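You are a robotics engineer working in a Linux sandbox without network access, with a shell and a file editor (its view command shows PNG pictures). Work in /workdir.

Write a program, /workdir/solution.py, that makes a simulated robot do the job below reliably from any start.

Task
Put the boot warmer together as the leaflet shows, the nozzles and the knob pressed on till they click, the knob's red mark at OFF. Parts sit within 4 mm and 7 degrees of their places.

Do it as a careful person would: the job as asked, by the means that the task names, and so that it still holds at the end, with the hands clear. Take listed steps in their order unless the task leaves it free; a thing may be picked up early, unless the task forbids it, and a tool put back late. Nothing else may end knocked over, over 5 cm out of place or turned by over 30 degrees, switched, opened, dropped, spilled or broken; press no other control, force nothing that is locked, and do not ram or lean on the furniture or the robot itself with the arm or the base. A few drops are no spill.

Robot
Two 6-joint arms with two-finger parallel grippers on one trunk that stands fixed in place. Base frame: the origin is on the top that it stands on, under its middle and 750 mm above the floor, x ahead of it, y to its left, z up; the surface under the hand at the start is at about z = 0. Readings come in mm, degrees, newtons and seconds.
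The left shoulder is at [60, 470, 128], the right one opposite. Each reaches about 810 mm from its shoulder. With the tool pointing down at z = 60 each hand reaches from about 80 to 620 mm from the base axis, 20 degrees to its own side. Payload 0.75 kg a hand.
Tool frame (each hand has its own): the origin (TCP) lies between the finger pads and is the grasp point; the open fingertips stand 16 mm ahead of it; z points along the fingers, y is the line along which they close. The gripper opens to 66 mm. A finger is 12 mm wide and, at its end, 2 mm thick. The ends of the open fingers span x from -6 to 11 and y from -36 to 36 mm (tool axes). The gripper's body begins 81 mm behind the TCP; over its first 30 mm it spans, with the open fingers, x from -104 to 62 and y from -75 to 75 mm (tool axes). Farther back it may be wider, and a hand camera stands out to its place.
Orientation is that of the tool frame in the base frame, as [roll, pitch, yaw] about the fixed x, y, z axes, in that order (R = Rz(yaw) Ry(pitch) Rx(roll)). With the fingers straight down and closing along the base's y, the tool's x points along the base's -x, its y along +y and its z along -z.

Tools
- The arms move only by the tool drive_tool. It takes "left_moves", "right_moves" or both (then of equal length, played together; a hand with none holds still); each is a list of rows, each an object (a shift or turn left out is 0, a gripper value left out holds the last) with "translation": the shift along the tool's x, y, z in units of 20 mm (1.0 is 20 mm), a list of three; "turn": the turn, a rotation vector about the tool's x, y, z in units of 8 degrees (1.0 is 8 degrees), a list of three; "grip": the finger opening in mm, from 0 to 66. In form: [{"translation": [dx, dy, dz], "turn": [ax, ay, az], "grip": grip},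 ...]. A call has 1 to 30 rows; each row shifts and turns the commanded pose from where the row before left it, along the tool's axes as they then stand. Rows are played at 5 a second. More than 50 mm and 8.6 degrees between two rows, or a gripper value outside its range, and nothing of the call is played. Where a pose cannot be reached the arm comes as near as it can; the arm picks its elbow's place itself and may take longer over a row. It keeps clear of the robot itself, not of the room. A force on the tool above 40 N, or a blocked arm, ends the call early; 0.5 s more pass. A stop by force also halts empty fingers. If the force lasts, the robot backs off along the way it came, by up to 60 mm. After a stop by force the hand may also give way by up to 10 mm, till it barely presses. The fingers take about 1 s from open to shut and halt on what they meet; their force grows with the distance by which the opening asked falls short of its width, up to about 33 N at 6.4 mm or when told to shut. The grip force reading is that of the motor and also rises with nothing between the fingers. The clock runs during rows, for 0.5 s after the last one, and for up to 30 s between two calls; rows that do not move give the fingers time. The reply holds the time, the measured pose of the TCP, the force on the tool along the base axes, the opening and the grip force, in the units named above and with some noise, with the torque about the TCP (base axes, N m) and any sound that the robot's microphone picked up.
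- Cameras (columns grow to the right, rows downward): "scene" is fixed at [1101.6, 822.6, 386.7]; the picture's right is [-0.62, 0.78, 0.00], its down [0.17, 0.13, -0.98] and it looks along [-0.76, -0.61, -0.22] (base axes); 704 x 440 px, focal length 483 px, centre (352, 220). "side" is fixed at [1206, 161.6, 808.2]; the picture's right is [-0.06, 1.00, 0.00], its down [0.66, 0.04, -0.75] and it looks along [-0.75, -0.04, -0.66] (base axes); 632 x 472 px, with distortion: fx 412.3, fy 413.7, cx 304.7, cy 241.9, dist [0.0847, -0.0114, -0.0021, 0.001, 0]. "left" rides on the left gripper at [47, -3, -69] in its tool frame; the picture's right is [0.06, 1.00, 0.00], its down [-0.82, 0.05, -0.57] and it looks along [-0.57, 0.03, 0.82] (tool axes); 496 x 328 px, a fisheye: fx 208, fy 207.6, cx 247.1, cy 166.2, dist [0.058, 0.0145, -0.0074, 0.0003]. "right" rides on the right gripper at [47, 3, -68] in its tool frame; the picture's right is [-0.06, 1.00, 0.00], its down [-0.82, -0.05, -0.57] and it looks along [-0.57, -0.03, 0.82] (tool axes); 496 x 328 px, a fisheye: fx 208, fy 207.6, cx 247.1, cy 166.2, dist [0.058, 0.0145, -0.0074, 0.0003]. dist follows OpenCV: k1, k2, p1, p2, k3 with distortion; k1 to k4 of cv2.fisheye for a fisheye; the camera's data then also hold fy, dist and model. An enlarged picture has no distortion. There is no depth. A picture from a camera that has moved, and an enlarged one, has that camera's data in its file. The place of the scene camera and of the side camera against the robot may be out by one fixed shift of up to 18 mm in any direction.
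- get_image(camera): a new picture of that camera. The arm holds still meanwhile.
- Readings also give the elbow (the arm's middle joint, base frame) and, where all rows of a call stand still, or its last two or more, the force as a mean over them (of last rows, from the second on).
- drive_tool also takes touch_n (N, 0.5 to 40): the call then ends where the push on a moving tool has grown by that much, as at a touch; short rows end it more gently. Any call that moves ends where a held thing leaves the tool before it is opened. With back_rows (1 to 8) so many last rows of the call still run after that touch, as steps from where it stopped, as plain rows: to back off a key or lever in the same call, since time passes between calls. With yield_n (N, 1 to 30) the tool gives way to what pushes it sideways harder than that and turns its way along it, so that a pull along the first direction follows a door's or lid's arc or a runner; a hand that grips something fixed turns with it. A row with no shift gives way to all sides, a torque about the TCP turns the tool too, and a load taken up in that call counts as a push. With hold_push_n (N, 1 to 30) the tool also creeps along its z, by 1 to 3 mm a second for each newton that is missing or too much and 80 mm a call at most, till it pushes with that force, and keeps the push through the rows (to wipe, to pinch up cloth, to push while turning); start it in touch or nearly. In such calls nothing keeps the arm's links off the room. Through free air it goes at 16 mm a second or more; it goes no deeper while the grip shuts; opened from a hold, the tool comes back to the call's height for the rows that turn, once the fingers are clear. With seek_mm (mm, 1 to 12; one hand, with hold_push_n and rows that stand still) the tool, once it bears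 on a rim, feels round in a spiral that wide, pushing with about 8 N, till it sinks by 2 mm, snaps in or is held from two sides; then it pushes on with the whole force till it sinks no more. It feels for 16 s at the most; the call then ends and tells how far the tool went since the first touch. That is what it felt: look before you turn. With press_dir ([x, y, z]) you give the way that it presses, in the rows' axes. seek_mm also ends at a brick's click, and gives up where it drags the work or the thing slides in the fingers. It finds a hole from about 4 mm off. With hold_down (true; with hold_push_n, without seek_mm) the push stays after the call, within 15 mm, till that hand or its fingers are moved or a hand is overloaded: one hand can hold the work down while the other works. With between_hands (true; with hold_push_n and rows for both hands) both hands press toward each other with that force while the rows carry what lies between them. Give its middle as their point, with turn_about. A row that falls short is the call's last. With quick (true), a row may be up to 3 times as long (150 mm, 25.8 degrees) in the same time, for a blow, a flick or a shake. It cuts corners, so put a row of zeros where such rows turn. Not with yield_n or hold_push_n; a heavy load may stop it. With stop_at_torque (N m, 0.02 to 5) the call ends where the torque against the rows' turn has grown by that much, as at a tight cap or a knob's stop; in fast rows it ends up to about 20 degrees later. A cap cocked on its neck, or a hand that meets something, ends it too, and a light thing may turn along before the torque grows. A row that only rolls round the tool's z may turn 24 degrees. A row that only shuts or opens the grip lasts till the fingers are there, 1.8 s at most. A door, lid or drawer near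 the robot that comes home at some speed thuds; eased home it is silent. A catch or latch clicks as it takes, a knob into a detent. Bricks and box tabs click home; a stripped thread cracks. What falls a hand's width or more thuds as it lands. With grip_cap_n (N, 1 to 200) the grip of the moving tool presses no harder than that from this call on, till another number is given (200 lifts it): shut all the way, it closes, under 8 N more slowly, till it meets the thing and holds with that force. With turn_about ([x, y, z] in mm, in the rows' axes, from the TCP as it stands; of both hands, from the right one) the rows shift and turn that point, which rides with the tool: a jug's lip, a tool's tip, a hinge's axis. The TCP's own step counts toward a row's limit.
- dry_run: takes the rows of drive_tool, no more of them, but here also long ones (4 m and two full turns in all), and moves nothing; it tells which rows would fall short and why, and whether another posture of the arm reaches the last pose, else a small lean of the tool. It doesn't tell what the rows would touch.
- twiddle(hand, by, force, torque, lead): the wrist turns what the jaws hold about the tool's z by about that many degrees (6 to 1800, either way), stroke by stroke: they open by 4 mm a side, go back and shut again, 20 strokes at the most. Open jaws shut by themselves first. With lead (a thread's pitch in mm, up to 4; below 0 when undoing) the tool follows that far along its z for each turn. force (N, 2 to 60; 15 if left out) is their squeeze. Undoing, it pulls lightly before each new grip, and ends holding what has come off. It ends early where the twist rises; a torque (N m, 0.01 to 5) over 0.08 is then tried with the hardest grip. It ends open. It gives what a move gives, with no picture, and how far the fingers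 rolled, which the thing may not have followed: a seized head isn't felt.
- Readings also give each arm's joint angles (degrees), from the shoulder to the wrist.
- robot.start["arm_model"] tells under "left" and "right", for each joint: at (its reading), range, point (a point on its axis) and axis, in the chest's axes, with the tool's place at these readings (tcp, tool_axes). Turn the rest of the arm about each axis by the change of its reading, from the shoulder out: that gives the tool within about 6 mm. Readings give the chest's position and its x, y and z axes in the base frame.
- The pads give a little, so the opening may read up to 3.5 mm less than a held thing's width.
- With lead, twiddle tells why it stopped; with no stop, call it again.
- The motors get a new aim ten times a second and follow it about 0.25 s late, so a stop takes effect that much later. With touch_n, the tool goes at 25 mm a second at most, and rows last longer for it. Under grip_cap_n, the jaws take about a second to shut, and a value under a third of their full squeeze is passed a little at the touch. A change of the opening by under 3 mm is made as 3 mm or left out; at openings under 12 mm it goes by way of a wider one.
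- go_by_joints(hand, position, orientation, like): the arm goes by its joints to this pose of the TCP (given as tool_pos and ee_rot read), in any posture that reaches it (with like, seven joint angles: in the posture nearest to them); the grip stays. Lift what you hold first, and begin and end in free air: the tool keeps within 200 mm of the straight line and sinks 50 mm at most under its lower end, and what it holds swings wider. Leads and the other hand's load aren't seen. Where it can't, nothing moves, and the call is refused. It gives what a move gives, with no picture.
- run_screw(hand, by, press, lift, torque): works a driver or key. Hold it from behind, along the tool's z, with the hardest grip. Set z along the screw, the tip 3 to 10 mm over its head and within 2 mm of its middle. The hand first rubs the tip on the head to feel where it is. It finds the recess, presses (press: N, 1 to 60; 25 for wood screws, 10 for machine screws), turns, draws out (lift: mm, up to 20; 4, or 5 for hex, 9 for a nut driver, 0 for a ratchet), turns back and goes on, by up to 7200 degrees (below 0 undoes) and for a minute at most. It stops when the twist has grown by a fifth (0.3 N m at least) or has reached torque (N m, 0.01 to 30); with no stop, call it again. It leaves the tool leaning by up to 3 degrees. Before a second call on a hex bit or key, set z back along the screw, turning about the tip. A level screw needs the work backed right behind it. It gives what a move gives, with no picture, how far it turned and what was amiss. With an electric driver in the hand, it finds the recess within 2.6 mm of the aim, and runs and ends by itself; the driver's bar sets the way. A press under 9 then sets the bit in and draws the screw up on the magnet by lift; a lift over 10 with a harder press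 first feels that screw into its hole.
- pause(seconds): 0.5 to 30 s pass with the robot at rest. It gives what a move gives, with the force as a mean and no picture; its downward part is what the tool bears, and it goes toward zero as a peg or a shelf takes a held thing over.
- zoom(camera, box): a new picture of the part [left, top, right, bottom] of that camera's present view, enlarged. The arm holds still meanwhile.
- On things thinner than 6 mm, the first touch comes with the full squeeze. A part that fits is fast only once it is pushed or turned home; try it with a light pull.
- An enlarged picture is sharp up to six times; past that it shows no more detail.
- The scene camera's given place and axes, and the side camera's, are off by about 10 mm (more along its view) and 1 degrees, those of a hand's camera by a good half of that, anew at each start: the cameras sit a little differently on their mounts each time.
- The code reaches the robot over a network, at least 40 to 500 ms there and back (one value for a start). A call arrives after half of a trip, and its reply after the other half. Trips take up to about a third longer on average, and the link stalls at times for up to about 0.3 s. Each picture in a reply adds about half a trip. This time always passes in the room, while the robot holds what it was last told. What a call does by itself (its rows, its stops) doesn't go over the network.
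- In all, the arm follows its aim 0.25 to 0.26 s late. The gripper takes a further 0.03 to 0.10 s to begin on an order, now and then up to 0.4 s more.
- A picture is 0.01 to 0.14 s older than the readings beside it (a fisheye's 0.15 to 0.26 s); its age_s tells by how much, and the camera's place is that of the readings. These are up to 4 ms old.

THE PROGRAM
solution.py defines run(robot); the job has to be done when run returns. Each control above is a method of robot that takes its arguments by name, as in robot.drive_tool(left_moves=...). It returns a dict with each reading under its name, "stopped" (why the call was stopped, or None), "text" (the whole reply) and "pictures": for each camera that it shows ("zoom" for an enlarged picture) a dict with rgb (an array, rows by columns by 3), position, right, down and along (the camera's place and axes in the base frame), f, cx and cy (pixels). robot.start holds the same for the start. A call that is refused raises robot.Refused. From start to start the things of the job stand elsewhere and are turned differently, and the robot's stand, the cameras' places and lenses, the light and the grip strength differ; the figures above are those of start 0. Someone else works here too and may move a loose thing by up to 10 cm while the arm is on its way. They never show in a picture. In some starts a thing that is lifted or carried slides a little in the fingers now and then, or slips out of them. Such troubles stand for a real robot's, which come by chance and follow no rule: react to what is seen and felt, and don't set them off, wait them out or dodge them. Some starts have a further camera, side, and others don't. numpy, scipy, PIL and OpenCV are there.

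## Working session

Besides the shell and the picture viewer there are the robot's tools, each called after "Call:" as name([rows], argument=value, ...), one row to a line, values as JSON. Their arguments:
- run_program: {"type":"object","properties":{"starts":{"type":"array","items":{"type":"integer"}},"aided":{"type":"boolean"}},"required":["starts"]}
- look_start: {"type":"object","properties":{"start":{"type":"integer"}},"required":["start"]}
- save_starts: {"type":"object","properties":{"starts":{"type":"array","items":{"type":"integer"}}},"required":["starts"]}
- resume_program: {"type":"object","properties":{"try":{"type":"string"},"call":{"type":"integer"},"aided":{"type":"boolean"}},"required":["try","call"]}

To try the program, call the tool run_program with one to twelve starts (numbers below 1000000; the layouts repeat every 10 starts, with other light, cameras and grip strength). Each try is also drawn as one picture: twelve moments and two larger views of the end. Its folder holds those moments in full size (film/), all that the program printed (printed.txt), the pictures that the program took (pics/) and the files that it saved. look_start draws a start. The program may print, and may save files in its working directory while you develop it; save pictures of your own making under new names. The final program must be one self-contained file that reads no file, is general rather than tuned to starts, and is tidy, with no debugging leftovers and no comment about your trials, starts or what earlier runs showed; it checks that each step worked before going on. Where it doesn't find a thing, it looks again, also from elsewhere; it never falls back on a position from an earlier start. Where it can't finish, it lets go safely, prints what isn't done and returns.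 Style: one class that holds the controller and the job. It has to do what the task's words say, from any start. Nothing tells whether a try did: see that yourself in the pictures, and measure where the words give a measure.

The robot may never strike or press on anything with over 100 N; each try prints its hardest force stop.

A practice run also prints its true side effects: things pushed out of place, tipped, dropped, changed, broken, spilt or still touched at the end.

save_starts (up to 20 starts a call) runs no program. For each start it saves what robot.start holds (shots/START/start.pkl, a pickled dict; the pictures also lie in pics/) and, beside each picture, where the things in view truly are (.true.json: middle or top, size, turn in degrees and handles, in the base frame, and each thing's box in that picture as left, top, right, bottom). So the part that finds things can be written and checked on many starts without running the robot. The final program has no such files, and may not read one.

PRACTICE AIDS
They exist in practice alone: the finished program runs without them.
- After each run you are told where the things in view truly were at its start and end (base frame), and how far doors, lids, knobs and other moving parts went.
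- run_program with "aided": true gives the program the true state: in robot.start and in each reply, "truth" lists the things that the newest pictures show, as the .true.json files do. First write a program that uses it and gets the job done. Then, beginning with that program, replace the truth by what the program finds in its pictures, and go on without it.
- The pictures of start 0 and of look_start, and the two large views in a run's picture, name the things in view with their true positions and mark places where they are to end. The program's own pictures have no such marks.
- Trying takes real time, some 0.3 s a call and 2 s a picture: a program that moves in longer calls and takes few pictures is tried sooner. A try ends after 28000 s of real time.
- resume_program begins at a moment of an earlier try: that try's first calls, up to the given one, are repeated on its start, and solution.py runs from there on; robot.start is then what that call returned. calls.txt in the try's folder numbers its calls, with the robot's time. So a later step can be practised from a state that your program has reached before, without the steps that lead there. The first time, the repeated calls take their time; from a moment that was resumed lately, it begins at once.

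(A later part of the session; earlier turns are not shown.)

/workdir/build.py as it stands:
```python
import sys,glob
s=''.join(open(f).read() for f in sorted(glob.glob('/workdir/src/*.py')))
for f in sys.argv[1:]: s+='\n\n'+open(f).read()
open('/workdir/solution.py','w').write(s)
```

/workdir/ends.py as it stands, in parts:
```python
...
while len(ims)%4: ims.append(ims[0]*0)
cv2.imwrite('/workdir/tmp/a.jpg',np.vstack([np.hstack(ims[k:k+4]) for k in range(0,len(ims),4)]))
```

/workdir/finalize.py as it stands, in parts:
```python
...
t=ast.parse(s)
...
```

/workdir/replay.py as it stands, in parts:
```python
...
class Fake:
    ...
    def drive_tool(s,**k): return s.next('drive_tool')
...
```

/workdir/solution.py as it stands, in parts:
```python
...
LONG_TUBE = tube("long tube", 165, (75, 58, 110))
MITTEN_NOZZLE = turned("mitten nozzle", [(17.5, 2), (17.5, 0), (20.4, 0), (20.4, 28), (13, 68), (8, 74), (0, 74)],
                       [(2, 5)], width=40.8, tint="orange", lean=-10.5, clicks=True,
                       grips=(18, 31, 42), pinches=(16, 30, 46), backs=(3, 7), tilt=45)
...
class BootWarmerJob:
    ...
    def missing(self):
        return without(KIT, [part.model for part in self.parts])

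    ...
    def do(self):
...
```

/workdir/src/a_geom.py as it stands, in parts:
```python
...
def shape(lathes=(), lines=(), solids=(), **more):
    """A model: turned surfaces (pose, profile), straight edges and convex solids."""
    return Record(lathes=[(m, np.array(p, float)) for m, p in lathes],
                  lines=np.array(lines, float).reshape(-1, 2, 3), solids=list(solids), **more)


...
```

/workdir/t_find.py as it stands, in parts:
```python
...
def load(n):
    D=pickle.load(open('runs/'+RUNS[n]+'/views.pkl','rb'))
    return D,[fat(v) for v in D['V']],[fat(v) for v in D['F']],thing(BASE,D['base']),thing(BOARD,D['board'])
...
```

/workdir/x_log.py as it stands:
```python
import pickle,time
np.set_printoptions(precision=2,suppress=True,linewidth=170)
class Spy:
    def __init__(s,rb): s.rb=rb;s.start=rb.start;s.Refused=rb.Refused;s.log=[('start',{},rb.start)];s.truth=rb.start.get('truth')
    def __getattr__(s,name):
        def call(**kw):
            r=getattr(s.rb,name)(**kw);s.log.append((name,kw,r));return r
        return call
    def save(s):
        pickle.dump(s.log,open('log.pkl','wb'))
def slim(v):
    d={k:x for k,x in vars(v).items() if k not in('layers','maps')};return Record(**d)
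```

View /workdir/runs/031_start116/film.png

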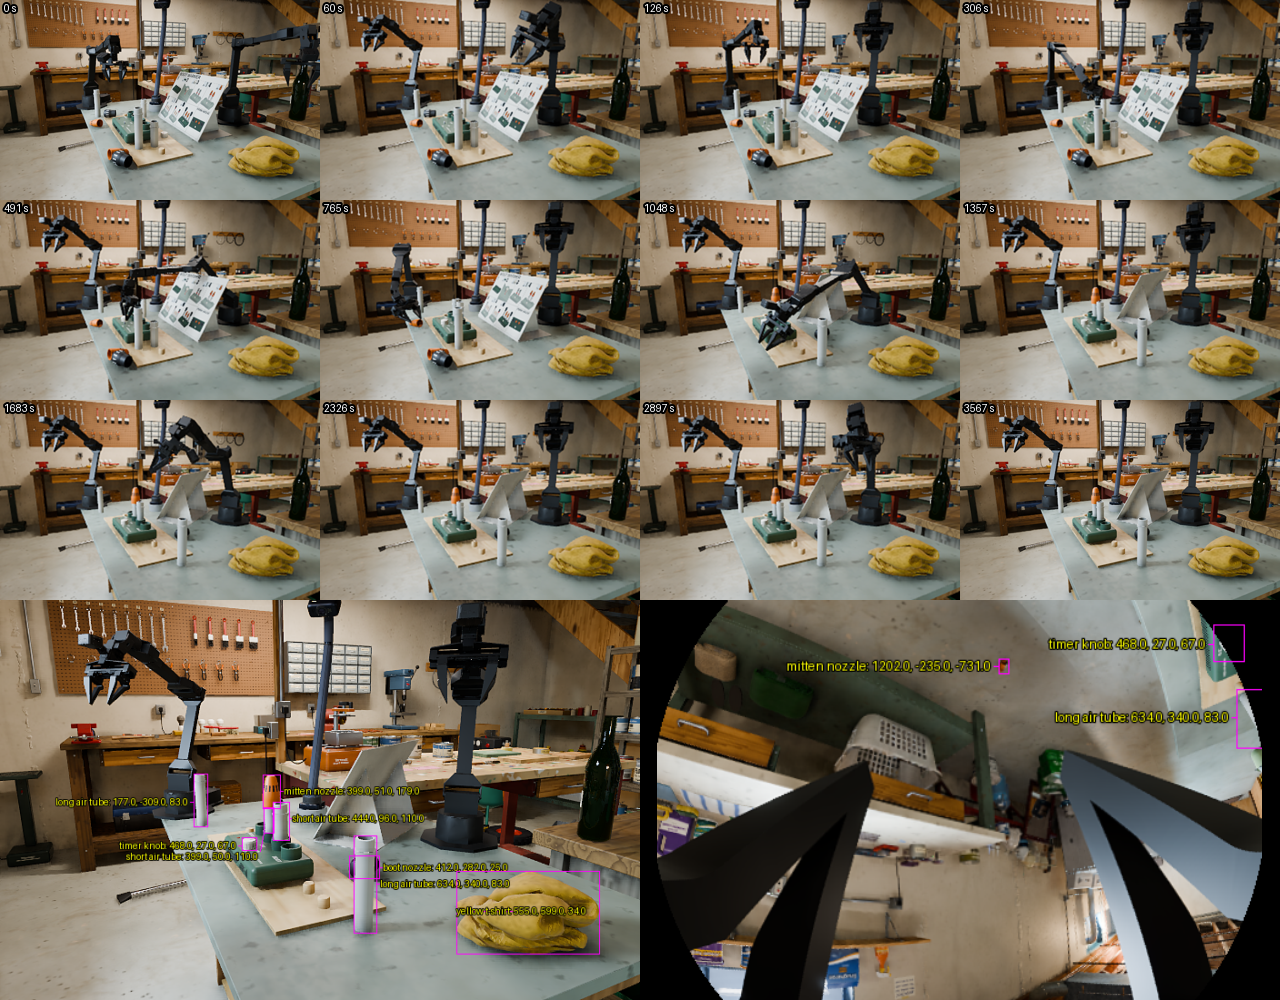

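```bash
cd /workdir && python3 - <<'E'
import cv2,numpy as np
ims=[]
for n in (469,480,494):
    i=cv2.imread('runs/031_start116/pics/%d_zoom.png'%n);i=cv2.resize(i,(int(i.shape[1]*450/i.shape[0]),450));cv2.putText(i,str(n),(4,22),0,0.8,(0,255,255),2);ims.append(i)
cv2.imwrite('tmp/a.jpg',np.hstack(ims))
E
sed -n 419,446p runs/031_start116/calls.txt | tr '\n' ';'; ls runs/031_start116/pics | sed -n '1,6p'
```

```text
419 989.6 s drive_tool;420 991.4 s drive_tool;421 991.6 s zoom;422 994.4 s drive_tool;423 996.0 s drive_tool;424 997.6 s drive_tool;425 1000.2 s drive_tool;426 1001.8 s drive_tool;427 1004.2 s drive_tool;428 1006.1 s drive_tool;429 1007.7 s drive_tool;430 1011.1 s drive_tool;431 1011.4 s zoom;432 1020.5 s drive_tool;433 1023.0 s drive_tool;434 1023.3 s zoom;435 1025.7 s drive_tool;436 1027.5 s drive_tool;437 1029.5 s drive_tool;438 1031.5 s drive_tool;439 1032.8 s drive_tool;440 1034.2 s drive_tool;441 1035.5 s drive_tool;442 1038.5 s drive_tool;443 1038.8 s zoom;444 1048.1 s drive_tool;445 1048.5 s zoom;446 1055.7 s drive_tool;000_left.json
000_left.png
000_right.json
000_right.png
000_scene.json
000_scene.png
```

View /workdir/tmp/a.jpg

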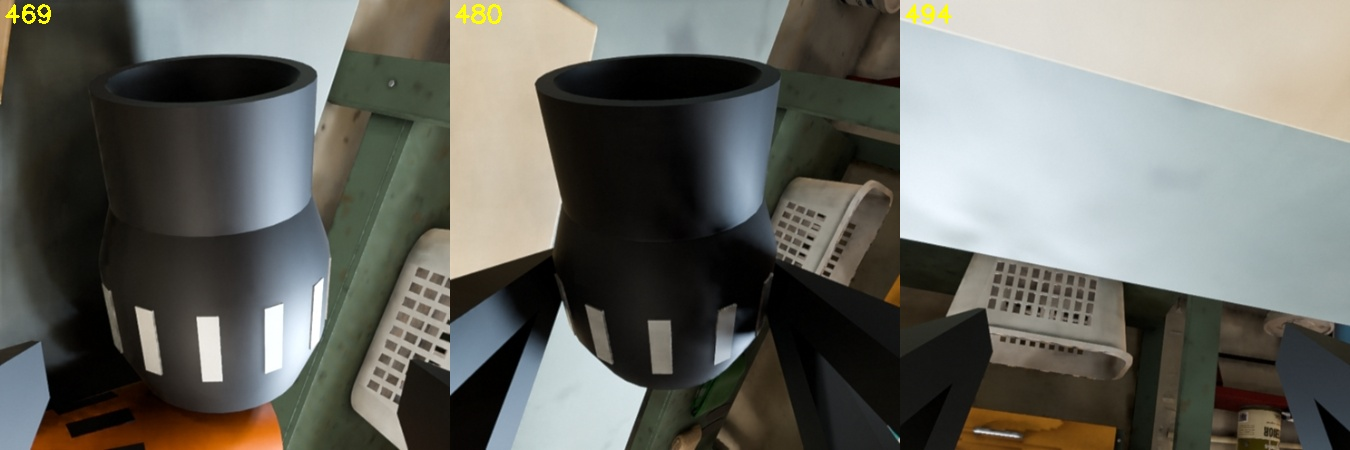

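```bash
cd /workdir && cat tr.py; cat > x8.py <<'E'
def run(robot):
    import traceback
    rb=Spy(robot)
    class Stop(Exception): pass
    class D(Dev):
        def advance(self,model):
            if model is LONG_TUBE or (self.setbacks and model is MITTEN_NOZZLE and self.missing()): raise Stop()
            super().advance(model)
    try:
        j=D(rb);j.out=open('dev.txt','w');j.do()
    except Stop: print('stopped after the mittens')
    except Exception: print(traceback.format_exc()[-900:])
    finally:
        for name,kw,r in rb.log[1:]: r.pop('pictures',None)
        rb.save()
E
python3 build.py x_log.py x_dev.py x8.py
```

```text
import pickle,sys,glob
import numpy as np
# usage: tr.py RUN first last [name]  -> changes of true places
d=glob.glob('/workdir/runs/'+sys.argv[1]+'*')[0];log=pickle.load(open(d+'/log.pkl','rb'));a,b=int(sys.argv[2]),int(sys.argv[3]);pat=sys.argv[4] if len(sys.argv)>4 else ''
seen=set()
for k,(n,kw,r) in enumerate(log):
    new=[]
    for t in r.get('truth') or []:
        key=(t['name'],tuple(t['centre']),t.get('tilt'))
        if key not in seen and pat in t['name']: new.append('%s %s y%d t%d'%(t['name'][:5],[int(c) for c in t['centre']],t.get('yaw',0),t.get('tilt',0)))
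        seen.add(key)
    if a<=k<=b and (new or r.get('stopped')):
        s=[x[:-6] for x in kw if x.endswith('_moves')]
        print(k,(r[s[0]+'_tool_pos'],r[s[0]+'_wrist_force'],r[s[0]+'_opening']) if s else n,r.get('stopped') or '',*new)
```

Call:
run_program(starts=[116,126,136,146], aided=true)

```text
start 116: the program ran to its end; ended at 1071 s after 449 calls; force stops 0; side effects: none; picture: runs/032_start116/film.png
truly, at the start (base frame, mm): long air tube middle [262.0, -271.0, 83.0], turned -26.0 degrees; short air tube middle [193.0, -2.0, 62.0], turned -162.0 degrees; short air tube middle [546.0, 204.0, 62.0], turned 45.0 degrees; long air tube middle [585.0, 154.0, 92.0], turned 58.0 degrees; boot nozzle middle [276.0, -180.0, 34.0], turned 108.0 degrees; mitten nozzle middle [411.0, -181.0, 19.0], turned -43.0 degrees; mitten nozzle middle [667.0, 112.0, 18.0], turned 58.0 degrees; boot nozzle middle [710.0, 148.0, 24.0], turned -17.0 degrees; timer knob middle [440.0, 209.0, 19.0], turned -104.0 degrees; empty cider bottle middle [85.0, 792.0, 200.0], turned -45.0 degrees; boot warmer base middle [442.0, 53.0, 46.0], turned 45.0 degrees; empty drink can middle [148.0, 912.0, 111.0], turned -23.0 degrees; warmer parts board middle [421.0, 74.0, 15.0], turned 45.0 degrees; yellow t-shirt middle [555.0, 599.0, 34.0], its own corners (two of the hem, then the upper outer ends) [[581.0, 663.0, 1.0], [578.0, 594.0, 1.0], [470.0, 528.0, 1.0], [510.0, 620.0, 1.0]], the middle of its top edge [529.0, 602.0, 64.0], 17% lying open; empty drink can middle [141.0, 1018.0, 111.0], turned -67.0 degrees; boot warmer leaflet middle [216.0, 279.0, 133.0], turned 45.0 degrees
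truly, at the end (base frame, mm): long air tube middle [178.0, -309.0, 83.0], turned -6.0 degrees; short air tube middle [445.0, 95.0, 110.0], turned 126.0 degrees; short air tube middle [400.0, 51.0, 110.0], turned 108.0 degrees; long air tube middle [632.0, 344.0, 83.0], turned 79.0 degrees; boot nozzle middle [21.0, -152.0, 34.0], turned -11.0 degrees; mitten nozzle middle [400.0, 51.0, 179.0], turned -169.0 degrees; mitten nozzle middle [445.0, 95.0, 179.0], turned 171.0 degrees; boot nozzle middle [369.0, 309.0, 25.0], turned -131.0 degrees; timer knob middle [469.0, 27.0, 67.0], turned 46.0 degrees; boot warmer base middle [442.0, 53.0, 46.0], turned 45.0 degrees; warmer parts board middle [421.0, 75.0, 15.0], turned 45.0 degrees; boot warmer leaflet middle [22.0, 216.0, 133.0], turned -12.0 degrees
stopped after the mittens

start 126: the program ran to its end; ended at 1080 s after 476 calls; force stops 0; side effects: none; picture: runs/032_start126/film.png
truly, at the start (base frame, mm): long air tube middle [262.0, -271.0, 83.0], turned -26.0 degrees; short air tube middle [193.0, -2.0, 62.0], turned -162.0 degrees; short air tube middle [546.0, 204.0, 62.0], turned 45.0 degrees; long air tube middle [585.0, 154.0, 92.0], turned 58.0 degrees; boot nozzle middle [276.0, -180.0, 34.0], turned 108.0 degrees; mitten nozzle middle [411.0, -181.0, 19.0], turned -43.0 degrees; mitten nozzle middle [667.0, 112.0, 18.0], turned 58.0 degrees; boot nozzle middle [710.0, 148.0, 24.0], turned -17.0 degrees; timer knob middle [440.0, 209.0, 19.0], turned -104.0 degrees; empty cider bottle middle [85.0, 792.0, 200.0], turned -45.0 degrees; empty drink can middle [148.0, 912.0, 111.0], turned -23.0 degrees; boot warmer base middle [442.0, 53.0, 46.0], turned 45.0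 degrees; warmer parts board middle [421.0, 74.0, 15.0], turned 45.0 degrees; yellow t-shirt middle [555.0, 599.0, 34.0], its own corners (two of the hem, then the upper outer ends) [[581.0, 663.0, 1.0], [578.0, 594.0, 1.0], [470.0, 528.0, 1.0], [510.0, 620.0, 1.0]], the middle of its top edge [529.0, 602.0, 64.0], 17% lying open; empty drink can middle [141.0, 1018.0, 111.0], turned -67.0 degrees
truly, at the end (base frame, mm): long air tube middle [179.0, -309.0, 83.0], turned -8.0 degrees; short air tube middle [445.0, 96.0, 110.0], turned 123.0 degrees; short air tube middle [400.0, 51.0, 110.0], turned 118.0 degrees; long air tube middle [634.0, 342.0, 83.0], turned 75.0 degrees; boot nozzle middle [280.0, -106.0, 34.0], turned 148.0 degrees; mitten nozzle middle [400.0, 51.0, 179.0], turned -168.0 degrees; mitten nozzle middle [445.0, 96.0, 179.0], turned 157.0 degrees; boot nozzle middle [404.0, 272.0, 25.0], turned 70.0 degrees; timer knob middle [469.0, 26.0, 67.0], turned 44.0 degrees; boot warmer base middle [442.0, 53.0, 46.0], turned 45.0 degrees; warmer parts board middle [421.0, 74.0, 15.0], turned 45.0 degrees
setback: the boot nozzle is no longer where it was
setback: the mitten nozzle does not go into its place
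stopped after the mittens

start 136: the program ran to its end; ended at 1073 s after 454 calls; force stops 0; side effects: none; picture: runs/032_start136/film.png
truly, at the start (base frame, mm): long air tube middle [262.0, -271.0, 83.0], turned -26.0 degrees; short air tube middle [193.0, -2.0, 62.0], turned -162.0 degrees; short air tube middle [546.0, 204.0, 62.0], turned 45.0 degrees; long air tube middle [585.0, 153.0, 92.0], turned 58.0 degrees; boot nozzle middle [276.0, -180.0, 34.0], turned 108.0 degrees; mitten nozzle middle [411.0, -181.0, 19.0], turned -43.0 degrees; mitten nozzle middle [667.0, 112.0, 18.0], turned 58.0 degrees; boot nozzle middle [711.0, 148.0, 24.0], turned -17.0 degrees; timer knob middle [440.0, 209.0, 19.0], turned -104.0 degrees; empty cider bottle middle [85.0, 792.0, 200.0], turned -45.0 degrees; empty drink can middle [148.0, 912.0, 111.0], turned -23.0 degrees; boot warmer base middle [442.0, 53.0, 46.0], turned 45.0 degrees; yellow t-shirt middle [555.0, 599.0, 34.0], its own corners (two of the hem, then the upper outer ends) [[581.0, 663.0, 1.0], [578.0, 593.0, 1.0], [470.0, 528.0, 1.0], [510.0, 619.0, 1.0]], the middle of its top edge [529.0, 601.0, 64.0], 17% lying open; warmer parts board middle [421.0, 74.0, 15.0], turned 45.0 degrees; empty drink can middle [141.0, 1018.0, 111.0], turned -67.0 degrees; boot warmer leaflet middle [216.0, 279.0, 133.0], turned 45.0 degrees
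truly, at the end (base frame, mm): long air tube middle [180.0, -307.0, 83.0], turned -9.0 degrees; short air tube middle [444.0, 96.0, 110.0], turned 125.0 degrees; short air tube middle [399.0, 50.0, 110.0], turned 119.0 degrees; long air tube middle [631.0, 340.0, 83.0], turned 73.0 degrees; boot nozzle middle [2.0, -130.0, 34.0], turned -84.0 degrees; mitten nozzle middle [399.0, 50.0, 179.0], turned -170.0 degrees; mitten nozzle middle [445.0, 96.0, 179.0], turned 114.0 degrees; boot nozzle middle [399.0, 264.0, 25.0], turned 65.0 degrees; timer knob middle [469.0, 26.0, 67.0], turned 46.0 degrees; boot warmer base middle [442.0, 53.0, 46.0], turned 45.0 degrees; warmer parts board middle [421.0, 74.0, 15.0], turned 45.0 degrees
setback: stopped in row 12 (right hand): the held thing left the tool; the commanded pose is now the measured one
stopped after the mittens

start 146: the program ran to its end; ended at 1032 s after 437 calls; force stops 0; side effects: none; picture: runs/032_start146/film.png
truly, at the start (base frame, mm): long air tube middle [262.0, -271.0, 83.0], turned -26.0 degrees; short air tube middle [193.0, -2.0, 62.0], turned -162.0 degrees; short air tube middle [546.0, 204.0, 62.0], turned 45.0 degrees; long air tube middle [585.0, 153.0, 92.0], turned 58.0 degrees; boot nozzle middle [276.0, -180.0, 34.0], turned 108.0 degrees; mitten nozzle middle [411.0, -181.0, 19.0], turned -43.0 degrees; mitten nozzle middle [667.0, 112.0, 18.0], turned 58.0 degrees; boot nozzle middle [711.0, 148.0, 24.0], turned -17.0 degrees; timer knob middle [440.0, 209.0, 19.0], turned -104.0 degrees; empty cider bottle middle [85.0, 792.0, 200.0], turned -45.0 degrees; empty drink can middle [148.0, 912.0, 111.0], turned -23.0 degrees; boot warmer base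 middle [442.0, 53.0, 46.0], turned 45.0 degrees; warmer parts board middle [421.0, 74.0, 15.0], turned 45.0 degrees; yellow t-shirt middle [555.0, 599.0, 34.0], its own corners (two of the hem, then the upper outer ends) [[581.0, 663.0, 1.0], [578.0, 593.0, 1.0], [470.0, 528.0, 1.0], [510.0, 619.0, 1.0]], the middle of its top edge [529.0, 601.0, 64.0], 17% lying open; empty drink can middle [141.0, 1018.0, 111.0], turned -67.0 degrees; boot warmer leaflet middle [216.0, 279.0, 133.0], turned 45.0 degrees
truly, at the end (base frame, mm): long air tube middle [180.0, -308.0, 83.0], turned -8.0 degrees; short air tube middle [445.0, 95.0, 110.0], turned 124.0 degrees; short air tube middle [399.0, 50.0, 110.0], turned 109.0 degrees; long air tube middle [634.0, 342.0, 83.0], turned 78.0 degrees; boot nozzle middle [1.0, -133.0, 34.0], turned -9.0 degrees; mitten nozzle middle [399.0, 50.0, 179.0], turned -178.0 degrees; mitten nozzle middle [445.0, 96.0, 179.0], turned 170.0 degrees; boot nozzle middle [367.0, 234.0, 25.0], turned -150.0 degrees; timer knob middle [469.0, 26.0, 67.0], turned 45.0 degrees; boot warmer base middle [442.0, 53.0, 46.0], turned 45.0 degrees; warmer parts board middle [421.0, 74.0, 15.0], turned 45.0 degrees
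stopped after the mittens
```

```bash
cd /workdir && cp old/final_v27.py solution.py; for s in 116 126 136 146; do d=runs/032_start$s; echo == $s; n=$(grep -n "plan boot.*\[7[01]" $d/dev.txt | tail -1 | cut -d: -f1); sed -n "$((n-1)),$((n+9))p" $d/dev.txt | grep -v "soft\|firm" | cut -c1-170; a=$(sed -n "${n}p" $d/dev.txt | cut -d' ' -f1); python3 tr.py 032_start$s $a $((a+13)) nozzle | cut -c1-200; done
```

```text
== 116
368 896 plan mitten nozzle m-9.8 at [667. 110.  18.]L left seat tilt55 flip z18 b7 sk0 op61 q[-27.  60.  42. -21.  36.  19.]
368 896 plan boot nozzle m-10.7 at [710. 146.  24.]L left PINCH tilt91 flip z43 b14 sk4 op58 q[ -29.   59.   41.   10.   38. -101.]
371 916 pick score 0.77 n174 moved [-1.93  1.58  1.25] [ 0.33 -0.1   0.82] #63
382 936 grip off [0.39 0.27 0.65] [ 0.06 -0.38  0.08] F [ 4.4 -3.   0.3] op 49.0
382 936 lift (array([-50.4 ,  50.51,  -0.  ]), array([ True,  True,  True, False]))
384 940 hold score 0.69 n177 moved [0.05 0.96 0.02] [-3.45  0.63  3.14] #64
384 940 rest (array([364.44, 311.73,  25.  ]), array([-0.77,  0.64,  0.  ]))
387 955 hold score 0.70 n173 moved [ 0.43 -1.28  0.11] [-0.5   0.17 -0.1 ] #65
380 ([697.7, 142.5, 36.8], [-2.0, 0.8, 0.3], 49.4)  boot  [711, 148, 24] y-17 t90
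381 ([698.1, 142.5, 37.1], [-0.8, 0.9, 0.3], 49.4)  boot  [711, 148, 25] y-17 t90
== 126
335 790 plan mitten nozzle m-9.6 at [666. 110.  19.]L left seat tilt55 flip z18 b7 sk0 op61 q[-27.  59.  44. -22.  35.  19.]
335 790 plan boot nozzle m-9.8 at [710. 147.  25.]L left PINCH tilt99 z43 b14 sk12 op62 q[-26.  59.  41.  -6.  38. 100.]
338 804 pick score 0.73 n367 moved [-1.68  0.55  0.16] [ 0.1  -0.03 -0.  ] #58
350 825 grip off [ 0.19 -0.46  1.99] [-0.   -0.61  0.18] F [ 3.2 -1.7  0.1] op 50.8
350 825 lift (array([-50.75,  50.76,  -0.  ]), array([ True,  True,  True,  True]))
352 828 hold score 0.78 n387 moved [-0.51 -0.13 -1.52] [-3.87  1.82  4.2 ] #59
352 828 rest (array([403.82, 272.45,  25.  ]), array([ 0.94, -0.34,  0.  ]))
355 840 hold score 0.72 n383 moved [1.05 0.19 0.29] [ 0.6  -0.15 -0.  ] #60
348 ([700.0, 145.0, 37.9], [-3.7, 2.6, -0.8], 51.5)  boot  [712, 147, 25] y-18 t90
== 136
377 917 plan mitten nozzle m-10.1 at [668. 109.  18.]L left seat tilt55 flip z18 b7 sk0 op61 q[-25.  61.  41. -32.  38.  25.]
377 917 plan boot nozzle m-9.8 at [712. 145.  25.]L left PINCH tilt99 z43 b14 sk12 op62 q[-26.  60.  39.  -6.  39. 100.]
380 931 pick score 0.75 n336 moved [-1.79  1.31  0.58] [ 0.3  -0.09  0.14] #64
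385 942 grip off [ 1.86 -0.14  1.31] [-0.25 -0.16 -0.02] F [ 5.9 -3.   1.1] op 50.4
385 942 lift (array([-50.71,  50.77,  -0.  ]), array([ True,  True,  True,  True]))
387 945 hold score 0.74 n340 moved [ 2.91 -0.6  -1.9 ] [-4.35  0.27  4.03] #65
387 945 rest (array([405.04, 271.49,  25.  ]), array([ 0.94, -0.34,  0.  ]))
390 957 hold score 0.76 n347 moved [ 0.6  -0.99  0.53] [-0.43  0.23 -0.14] #66
383 ([702.5, 144.3, 38.4], [4.9, -2.9, 0.0], 51.0)  boot  [715, 147, 25] y-18 t90
385 ([702.6, 143.5, 38.3], [5.9, -3.0, 1.1], 50.4)  boot  [715, 146, 25] y-18 t90
386 ([668.0, 181.0, 77.6], [-0.4, 0.0, -0.5], 50.4)  boot  [680, 183, 64] y-18 t90
387 zoom  boot  [681, 183, 64] y-18 t90
388 ([460.0, 252.1, 92.9], [3.9, -1.8, -0.4], 50.2)  boot  [456, 257, 76] y60 t86
389 ([411.2, 264.1, 73.6], [-1.2, 1.2, -1.8], 50.2)  boot  [405, 269, 57] y70 t90
== 146
340 820 plan mitten nozzle m-9.9 at [667. 109.  18.]L left seat tilt55 flip z18 b3 sk0 op61 q[-28.  60.  41. -15.  35.  15.]
340 820 plan boot nozzle m-10.6 at [711. 145.  24.]L left PINCH tilt91 flip z43 b14 sk5 op58 q[ -29.   59.   40.   10.   38. -101.]
343 840 pick score 0.78 n176 moved [-2.83  1.05  1.46] [ 0.37 -0.12  0.58] #64
355 860 grip off [-0.11 -0.74  0.04] [-0.05  0.02 -0.05] F [-0.2  0.  -0.5] op 49.0
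355 860 lift (array([-50.3 ,  50.34,  -0.  ]), array([ True,  True,  True,  True]))
357 864 hold score 0.72 n175 moved [ 0.09 -0.74 -0.69] [-3.1   0.41  4.07] #65
357 864 rest (array([361.68, 229.  ,  25.  ]), array([-0.5 ,  0.87,  0.  ]))
360 877 hold score 0.69 n174 moved [ 0.07 -0.57 -0.07] [-0.22  0.05 -0.03] #66
353 ([698.1, 142.0, 37.0], [-0.4, 0.1, -0.4], 49.8)  boot  [711, 147, 24] y-17 t90
```

```bash
cd /workdir && n=$(grep -n "does not go" runs/032_start126/dev.txt | cut -d: -f1); sed -n "$((n-34)),$((n+8))p" runs/032_start126/dev.txt | cut -c1-175
```

```text
324 770 hold score 0.58 n95 moved [-0.21  0.01  0.2 ] [-0.22  0.08  0.  ] #56
324 770 rest (array([631.51, 341.74,  82.5 ]), array([0., 0., 1.]))
326 776 hold score 0.60 n96 moved [-0.05 -0.24  0.1 ] [-0.01  0.08 -0.01] #57
331 785 push 3 off [ 1.21 -0.04  0.19] [-0.07 -0.09 -0.09] F [-1.3 -0.1  0.4] op 30.6 
335 790 rested score 0.62 n146
335 790 plan mitten nozzle m-9.6 at [666. 110.  19.]L left seat tilt55 flip z18 b7 sk0 op61 q[-27.  59.  44. -22.  35.  19.]
335 790 plan boot nozzle m-9.8 at [710. 147.  25.]L left PINCH tilt99 z43 b14 sk12 op62 q[-26.  59.  41.  -6.  38. 100.]
338 804 pick score 0.73 n367 moved [-1.68  0.55  0.16] [ 0.1  -0.03 -0.  ] #58
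348 822 soft (51.5, 7.1)
349 823 soft (51.5, 8.2)
350 825 firm (50.8, 32.7)
350 825 grip off [ 0.19 -0.46  1.99] [-0.   -0.61  0.18] F [ 3.2 -1.7  0.1] op 50.8
350 825 lift (array([-50.75,  50.76,  -0.  ]), array([ True,  True,  True,  True]))
352 828 hold score 0.78 n387 moved [-0.51 -0.13 -1.52] [-3.87  1.82  4.2 ] #59
352 828 rest (array([403.82, 272.45,  25.  ]), array([ 0.94, -0.34,  0.  ]))
355 840 hold score 0.72 n383 moved [1.05 0.19 0.29] [ 0.6  -0.15 -0.  ] #60
360 849 push 3 off [-1.67  0.59 -0.4 ] [-0.12  0.1   0.12] F [-0.6  1.  -0.7] op 51.0 
364 854 rested score 0.72 n361
364 854 plan mitten nozzle m-6.6 at [666. 110.  19.]L left seat tilt55 flip z18 b7 sk0 op61 q[-27.  59.  44. -22.  35.  19.]
367 864 pick score 0.79 n138 moved [-2.07  0.27  1.05] [-0.1  -0.53 -1.2 ] #61
375 880 soft (39.4, 8.4)
376 881 soft (39.4, 8.3)
377 883 firm (38.7, 31.3)
377 883 grip off [-1.02  0.02 -2.72] [ 0.05  0.09 -0.06] F [ 4.  -1.8 -0.2] op 38.7
377 883 lift (array([-47.14,  47.15,  -0.  ]), array([ True,  True,  True,  True]))
379 886 hold score 0.81 n109 moved [ 0.15 -0.68  0.38] [-0.16 -0.11 -0.32] #62
383 899 hold score 0.79 n98 moved [0.84 0.13 0.61] [-0.34  0.28  0.15] #63
383 899 unseen
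387 908 hold score 0.78 n98 moved [0.   0.2  0.06] [ 0.01  0.18 -0.  ] #64
387 908 unseen
392 920 hold score 0.76 n100 moved [-0.02  0.25 -0.47] [ 0.14 -0.02 -0.02] #65
392 920 unseen
397 934 hold score 0.78 n96 moved [ 0.75 -0.67  0.41] [0.1  0.05 0.06] #66
397 934 unseen
398 937 TROUBLE the mitten nozzle does not go into its place
402 938 in hand (np.float64(1.0236585427678804), array([444.66,  91.94, 229.83])) #67
403 942 rest (array([526.85, 276.69,  46.  ]), array([0., 0., 1.]))
406 951 hold score 0.79 n105 moved [0.13 1.98 0.09] [-1.72  0.1   0.26] #70
411 960 push 3 off [ 0.51  1.49 -0.05] [0.3  0.13 0.45] F [-1.1 -0.2 -0.4] op 38.7 
415 966 rested score 0.76 n135
428 999 track base 0.3 score 0.59 n1317
428 999 track board 0.5 score 0.85 n944
428 999 track leaflet 2.2 score 0.75 n213
```

```bash
cd /workdir && cat > solution.py <<'E'
def run(robot):
    def show(tag,r):
        print(tag,r.get('left_tool_pos'),r.get('left_ee_rot'),r.get('left_opening'),r.get('left_wrist_force'),[(t['name'][:4],t['centre'],t.get('yaw'),t.get('tilt')) for t in r.get('truth') or [] if 'nozzle' in t['name'] and t['centre'][0]>560])
    show('start',robot.start)
    show('scene',robot.get_image(camera='scene'))
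    for k in range(3):
        show('wait',robot.drive_tool(left_moves=[{}]*3))
    robot.get_image(camera='left')
E
```

```text
(no output)
```

Call:
resume_program(try="031_start116", call=426, aided=true)

```text
start 116: the program ran to its end; ended at 1007 s after 5 calls; force stops 0; side effects: none; picture: runs/033_start116/film.png
truly, at the start (base frame, mm): long air tube middle [262.0, -271.0, 83.0], turned -26.0 degrees; short air tube middle [193.0, -2.0, 62.0], turned -162.0 degrees; short air tube middle [546.0, 204.0, 62.0], turned 45.0 degrees; long air tube middle [585.0, 154.0, 92.0], turned 58.0 degrees; boot nozzle middle [276.0, -180.0, 34.0], turned 108.0 degrees; mitten nozzle middle [411.0, -181.0, 19.0], turned -43.0 degrees; mitten nozzle middle [667.0, 112.0, 18.0], turned 58.0 degrees; boot nozzle middle [710.0, 148.0, 24.0], turned -17.0 degrees; timer knob middle [440.0, 209.0, 19.0], turned -104.0 degrees; empty cider bottle middle [85.0, 792.0, 200.0], turned -45.0 degrees; boot warmer base middle [442.0, 53.0, 46.0], turned 45.0 degrees; empty drink can middle [148.0, 912.0, 111.0], turned -23.0 degrees; warmer parts board middle [421.0, 74.0, 15.0], turned 45.0 degrees; yellow t-shirt middle [555.0, 599.0, 34.0], its own corners (two of the hem, then the upper outer ends) [[581.0, 663.0, 1.0], [578.0, 594.0, 1.0], [470.0, 528.0, 1.0], [510.0, 620.0, 1.0]], the middle of its top edge [529.0, 602.0, 64.0], 17% lying open; empty drink can middle [141.0, 1018.0, 111.0], turned -67.0 degrees; boot warmer leaflet middle [216.0, 279.0, 133.0], turned 45.0 degrees
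truly, at the end (base frame, mm): long air tube middle [177.0, -309.0, 83.0], turned -5.0 degrees; short air tube middle [444.0, 96.0, 110.0], turned 123.0 degrees; short air tube middle [399.0, 50.0, 110.0], turned 105.0 degrees; long air tube middle [634.0, 340.0, 83.0], turned 78.0 degrees; boot nozzle middle [-1.0, -132.0, 34.0], turned -6.0 degrees; mitten nozzle middle [399.0, 51.0, 179.0], turned -105.0 degrees; mitten nozzle middle [667.0, 112.0, 18.0], turned 58.0 degrees; boot nozzle middle [710.0, 148.0, 24.0], turned -17.0 degrees; timer knob middle [468.0, 27.0, 67.0], turned 46.0 degrees; boot warmer base middle [442.0, 53.0, 46.0], turned 45.0 degrees; warmer parts board middle [420.0, 75.0, 15.0], turned 45.0 degrees
start [697.9, 143.6, 37.1] [136.6, 5.3, 65.6] 57.8 [1.4, -1.1, 0.5] [('mitt', [667.0, 112.0, 18.0], 58.0, 100), ('boot', [710.0, 148.0, 24.0], -17.0, 90)]
scene None None None None [('mitt', [667.0, 112.0, 18.0], 58.0, 100), ('boot', [710.0, 148.0, 24.0], -17.0, 90)]
wait [698.0, 143.5, 37.4] [136.5, 5.3, 65.6] 57.8 [1.4, -1.0, -0.6] [('mitt', [667.0, 112.0, 18.0], 58.0, 100), ('boot', [710.0, 148.0, 24.0], -17.0, 90)]
wait [698.0, 143.4, 37.6] [136.5, 5.3, 65.6] 57.8 [1.8, -0.6, -0.3] [('mitt', [667.0, 112.0, 18.0], 58.0, 100), ('boot', [710.0, 148.0, 24.0], -17.0, 90)]
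wait [697.9, 143.2, 37.8] [136.5, 5.3, 65.6] 57.8 [0.9, -0.5, 0.9] [('mitt', [667.0, 112.0, 18.0], 58.0, 100), ('boot', [710.0, 148.0, 24.0], -17.0, 90)]
```

```bash
cd /workdir && cat > solution.py <<'E'
def run(robot):
    def show(tag,r):
        print(tag,r.get('left_tool_pos'),r.get('left_ee_rot'),r.get('left_opening'),r.get('left_wrist_force'),[(t['name'][:4],t['centre'],t.get('yaw'),t.get('tilt')) for t in r.get('truth') or [] if 'nozzle' in t['name'] and t['centre'][0]>560])
    show('start',robot.start)
    if robot.start['left_opening']>56:
        for k in range(2): show('soft',robot.drive_tool(left_moves=[{'grip':0}]+[{}]*4,grip_cap_n=6))
        show('firm',robot.drive_tool(left_moves=[{'grip':0}]+[{}]*3,grip_cap_n=200))
    for k in range(2): show('wait',robot.drive_tool(left_moves=[{}]*3))
E
```

```text
(no output)
```

Call:
resume_program(try="031_start116", call=426, aided=true)

```text
start 116: the program ran to its end; ended at 1011 s after 5 calls; force stops 0; side effects: bd nozzle4 is still touched; picture: runs/034_start116/film.png
truly, at the start (base frame, mm): long air tube middle [262.0, -271.0, 83.0], turned -26.0 degrees; short air tube middle [193.0, -2.0, 62.0], turned -162.0 degrees; short air tube middle [546.0, 204.0, 62.0], turned 45.0 degrees; long air tube middle [585.0, 154.0, 92.0], turned 58.0 degrees; boot nozzle middle [276.0, -180.0, 34.0], turned 108.0 degrees; mitten nozzle middle [411.0, -181.0, 19.0], turned -43.0 degrees; mitten nozzle middle [667.0, 112.0, 18.0], turned 58.0 degrees; boot nozzle middle [710.0, 148.0, 24.0], turned -17.0 degrees; timer knob middle [440.0, 209.0, 19.0], turned -104.0 degrees; empty cider bottle middle [85.0, 792.0, 200.0], turned -45.0 degrees; boot warmer base middle [442.0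, 53.0, 46.0], turned 45.0 degrees; empty drink can middle [148.0, 912.0, 111.0], turned -23.0 degrees; warmer parts board middle [421.0, 74.0, 15.0], turned 45.0 degrees; yellow t-shirt middle [555.0, 599.0, 34.0], its own corners (two of the hem, then the upper outer ends) [[581.0, 663.0, 1.0], [578.0, 594.0, 1.0], [470.0, 528.0, 1.0], [510.0, 620.0, 1.0]], the middle of its top edge [529.0, 602.0, 64.0], 17% lying open; empty drink can middle [141.0, 1018.0, 111.0], turned -67.0 degrees; boot warmer leaflet middle [216.0, 279.0, 133.0], turned 45.0 degrees
truly, at the end (base frame, mm): long air tube middle [177.0, -309.0, 83.0], turned -5.0 degrees; short air tube middle [444.0, 96.0, 110.0], turned 123.0 degrees; short air tube middle [399.0, 50.0, 110.0], turned 105.0 degrees; long air tube middle [634.0, 340.0, 83.0], turned 78.0 degrees; boot nozzle middle [-1.0, -132.0, 34.0], turned -6.0 degrees; mitten nozzle middle [399.0, 51.0, 179.0], turned -105.0 degrees; mitten nozzle middle [667.0, 112.0, 18.0], turned 58.0 degrees; boot nozzle middle [711.0, 148.0, 25.0], turned -17.0 degrees; timer knob middle [468.0, 27.0, 67.0], turned 46.0 degrees; boot warmer base middle [442.0, 53.0, 46.0], turned 45.0 degrees; warmer parts board middle [420.0, 75.0, 15.0], turned 45.0 degrees
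start [697.9, 143.6, 37.1] [136.6, 5.3, 65.6] 57.8 [1.4, -1.1, 0.5] [('mitt', [667.0, 112.0, 18.0], 58.0, 100), ('boot', [710.0, 148.0, 24.0], -17.0, 90)]
soft [698.5, 142.8, 37.1] [136.1, 5.4, 65.6] 50.2 [2.6, -1.1, -0.7] [('mitt', [667.0, 112.0, 18.0], 58.0, 100), ('boot', [711.0, 148.0, 24.0], -17.0, 90)]
soft [698.4, 142.8, 37.1] [136.1, 5.4, 65.6] 50.2 [1.8, -0.8, 0.3] [('mitt', [667.0, 112.0, 18.0], 58.0, 100), ('boot', [711.0, 148.0, 24.0], -17.0, 90)]
firm [698.0, 143.0, 37.1] [136.3, 5.4, 65.6] 49.4 [-1.0, 0.6, -0.6] [('mitt', [667.0, 112.0, 18.0], 58.0, 100), ('boot', [711.0, 148.0, 24.0], -17.0, 90)]
wait [698.0, 143.0, 37.4] [136.3, 5.4, 65.6] 49.4 [-0.9, 0.9, 0.2] [('mitt', [667.0, 112.0, 18.0], 58.0, 100), ('boot', [711.0, 148.0, 24.0], -17.0, 90)]
wait [698.1, 143.0, 37.8] [136.3, 5.4, 65.6] 49.4 [-1.1, 0.6, -0.5] [('mitt', [667.0, 112.0, 18.0], 58.0, 100), ('boot', [711.0, 148.0, 25.0], -17.0, 90)]
```

Call:
resume_program(try="031_start116", call=429, aided=true)

```text
start 116: the program ran to its end; ended at 1011 s after 2 calls; force stops 0; side effects: bd nozzle4 is still touched; picture: runs/035_start116/film.png
truly, at the start (base frame, mm): long air tube middle [262.0, -271.0, 83.0], turned -26.0 degrees; short air tube middle [193.0, -2.0, 62.0], turned -162.0 degrees; short air tube middle [546.0, 204.0, 62.0], turned 45.0 degrees; long air tube middle [585.0, 154.0, 92.0], turned 58.0 degrees; boot nozzle middle [276.0, -180.0, 34.0], turned 108.0 degrees; mitten nozzle middle [411.0, -181.0, 19.0], turned -43.0 degrees; mitten nozzle middle [667.0, 112.0, 18.0], turned 58.0 degrees; boot nozzle middle [710.0, 148.0, 24.0], turned -17.0 degrees; timer knob middle [440.0, 209.0, 19.0], turned -104.0 degrees; empty cider bottle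 middle [85.0, 792.0, 200.0], turned -45.0 degrees; boot warmer base middle [442.0, 53.0, 46.0], turned 45.0 degrees; empty drink can middle [148.0, 912.0, 111.0], turned -23.0 degrees; warmer parts board middle [421.0, 74.0, 15.0], turned 45.0 degrees; yellow t-shirt middle [555.0, 599.0, 34.0], its own corners (two of the hem, then the upper outer ends) [[581.0, 663.0, 1.0], [578.0, 594.0, 1.0], [470.0, 528.0, 1.0], [510.0, 620.0, 1.0]], the middle of its top edge [529.0, 602.0, 64.0], 17% lying open; empty drink can middle [141.0, 1018.0, 111.0], turned -67.0 degrees; boot warmer leaflet middle [216.0, 279.0, 133.0], turned 45.0 degrees
truly, at the end (base frame, mm): long air tube middle [177.0, -309.0, 83.0], turned -5.0 degrees; short air tube middle [444.0, 96.0, 110.0], turned 123.0 degrees; short air tube middle [399.0, 50.0, 110.0], turned 105.0 degrees; long air tube middle [634.0, 340.0, 83.0], turned 78.0 degrees; boot nozzle middle [-1.0, -132.0, 34.0], turned -6.0 degrees; mitten nozzle middle [399.0, 51.0, 179.0], turned -105.0 degrees; mitten nozzle middle [667.0, 112.0, 18.0], turned 58.0 degrees; boot nozzle middle [711.0, 148.0, 25.0], turned -17.0 degrees; timer knob middle [468.0, 27.0, 67.0], turned 46.0 degrees; boot warmer base middle [442.0, 53.0, 46.0], turned 45.0 degrees; warmer parts board middle [420.0, 75.0, 15.0], turned 45.0 degrees
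start [698.1, 143.1, 37.3] [136.3, 5.4, 65.6] 49.4 [-1.3, 0.1, 0.7] [('mitt', [667.0, 112.0, 18.0], 58.0, 100), ('boot', [711.0, 148.0, 24.0], -17.0, 90)]
wait [698.1, 143.1, 37.6] [136.3, 5.4, 65.6] 49.4 [-1.0, 0.6, -0.7] [('mitt', [667.0, 112.0, 18.0], 58.0, 100), ('boot', [711.0, 148.0, 24.0], -17.0, 90)]
wait [698.1, 143.0, 37.9] [136.3, 5.4, 65.6] 49.4 [-1.2, 0.3, 0.2] [('mitt', [667.0, 112.0, 18.0], 58.0, 100), ('boot', [711.0, 148.0, 25.0], -17.0, 90)]
```

```bash
cd /workdir && python3 - <<'E'
import json,numpy as np
for n in (469,480,494):
    p=json.load(open('runs/031_start116/pics/%d_zoom.json'%n));d=np.array([667,112,18.])-p['position']
    l=[d@np.array(p[k]) for k in('right','down','along')];print(n,p['cx']+p['f']*l[0]/l[2],p['cy']+p['f']*l[1]/l[2],'of',2*p['cx'],2*p['cy'])
E
```

```text
469 116.60380273199436 491.74538908111657 of 512.0 991.6
480 181.5985914404243 353.3480546710194 of 484.8 697.4
494 255.73370086345244 254.3719690182919 of 532.4 864.6
```

Call:
resume_program(try="031_start116", call=430, aided=true)

```text
start 116: the program ran to its end; ended at 1014 s after 2 calls; force stops 0; side effects: bd nozzle3 on the floor; bd nozzle4 is still touched; picture: runs/036_start116/film.png
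truly, at the start (base frame, mm): long air tube middle [262.0, -271.0, 83.0], turned -26.0 degrees; short air tube middle [193.0, -2.0, 62.0], turned -162.0 degrees; short air tube middle [546.0, 204.0, 62.0], turned 45.0 degrees; long air tube middle [585.0, 154.0, 92.0], turned 58.0 degrees; boot nozzle middle [276.0, -180.0, 34.0], turned 108.0 degrees; mitten nozzle middle [411.0, -181.0, 19.0], turned -43.0 degrees; mitten nozzle middle [667.0, 112.0, 18.0], turned 58.0 degrees; boot nozzle middle [710.0, 148.0, 24.0], turned -17.0 degrees; timer knob middle [440.0, 209.0, 19.0], turned -104.0 degrees; empty cider bottle middle [85.0, 792.0, 200.0], turned -45.0 degrees; boot warmer base middle [442.0, 53.0, 46.0], turned 45.0 degrees; empty drink can middle [148.0, 912.0, 111.0], turned -23.0 degrees; warmer parts board middle [421.0, 74.0, 15.0], turned 45.0 degrees; yellow t-shirt middle [555.0, 599.0, 34.0], its own corners (two of the hem, then the upper outer ends) [[581.0, 663.0, 1.0], [578.0, 594.0, 1.0], [470.0, 528.0, 1.0], [510.0, 620.0, 1.0]], the middle of its top edge [529.0, 602.0, 64.0], 17% lying open; empty drink can middle [141.0, 1018.0, 111.0], turned -67.0 degrees; boot warmer leaflet middle [216.0, 279.0, 133.0], turned 45.0 degrees
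truly, at the end (base frame, mm): long air tube middle [177.0, -309.0, 83.0], turned -5.0 degrees; short air tube middle [444.0, 96.0, 110.0], turned 123.0 degrees; short air tube middle [399.0, 50.0, 110.0], turned 105.0 degrees; long air tube middle [634.0, 340.0, 83.0], turned 78.0 degrees; boot nozzle middle [-1.0, -132.0, 34.0], turned -6.0 degrees; mitten nozzle middle [399.0, 51.0, 179.0], turned -105.0 degrees; mitten nozzle middle [1202.0, -235.0, -731.0], turned 134.0 degrees; boot nozzle middle [675.0, 184.0, 64.0], turned -15.0 degrees; timer knob middle [468.0, 27.0, 67.0], turned 46.0 degrees; boot warmer base middle [442.0, 53.0, 46.0], turned 45.0 degrees; warmer parts board middle [420.0, 75.0, 15.0], turned 45.0 degrees; yellow t-shirt middle [555.0, 599.0, 34.0], its own corners (two of the hem, then the upper outer ends) [[581.0, 663.0, 1.0], [578.0, 594.0, 1.0], [470.0, 528.0, 1.0], [510.0, 620.0, 1.0]], the middle of its top edge [529.0, 602.0, 64.0], 17% lying open
start [661.8, 179.6, 76.0] [135.9, 5.7, 65.8] 49.4 [-1.6, 0.2, -0.4] [('mitt', [1241.0, -165.0, -729.0], 36.0, 90), ('boot', [674.0, 184.0, 63.0], -15.0, 89)]
wait [661.9, 179.5, 76.5] [135.8, 5.7, 65.8] 49.4 [-1.9, 0.5, -1.5] [('mitt', [1204.0, -225.0, -731.0], -130.0, 101), ('boot', [674.0, 184.0, 63.0], -15.0, 89)]
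wait [662.1, 179.2, 76.8] [135.8, 5.7, 65.8] 49.4 [-2.2, 0.9, -0.7] [('mitt', [1202.0, -235.0, -731.0], 134.0, 101), ('boot', [675.0, 184.0, 64.0], -15.0, 89)]
```

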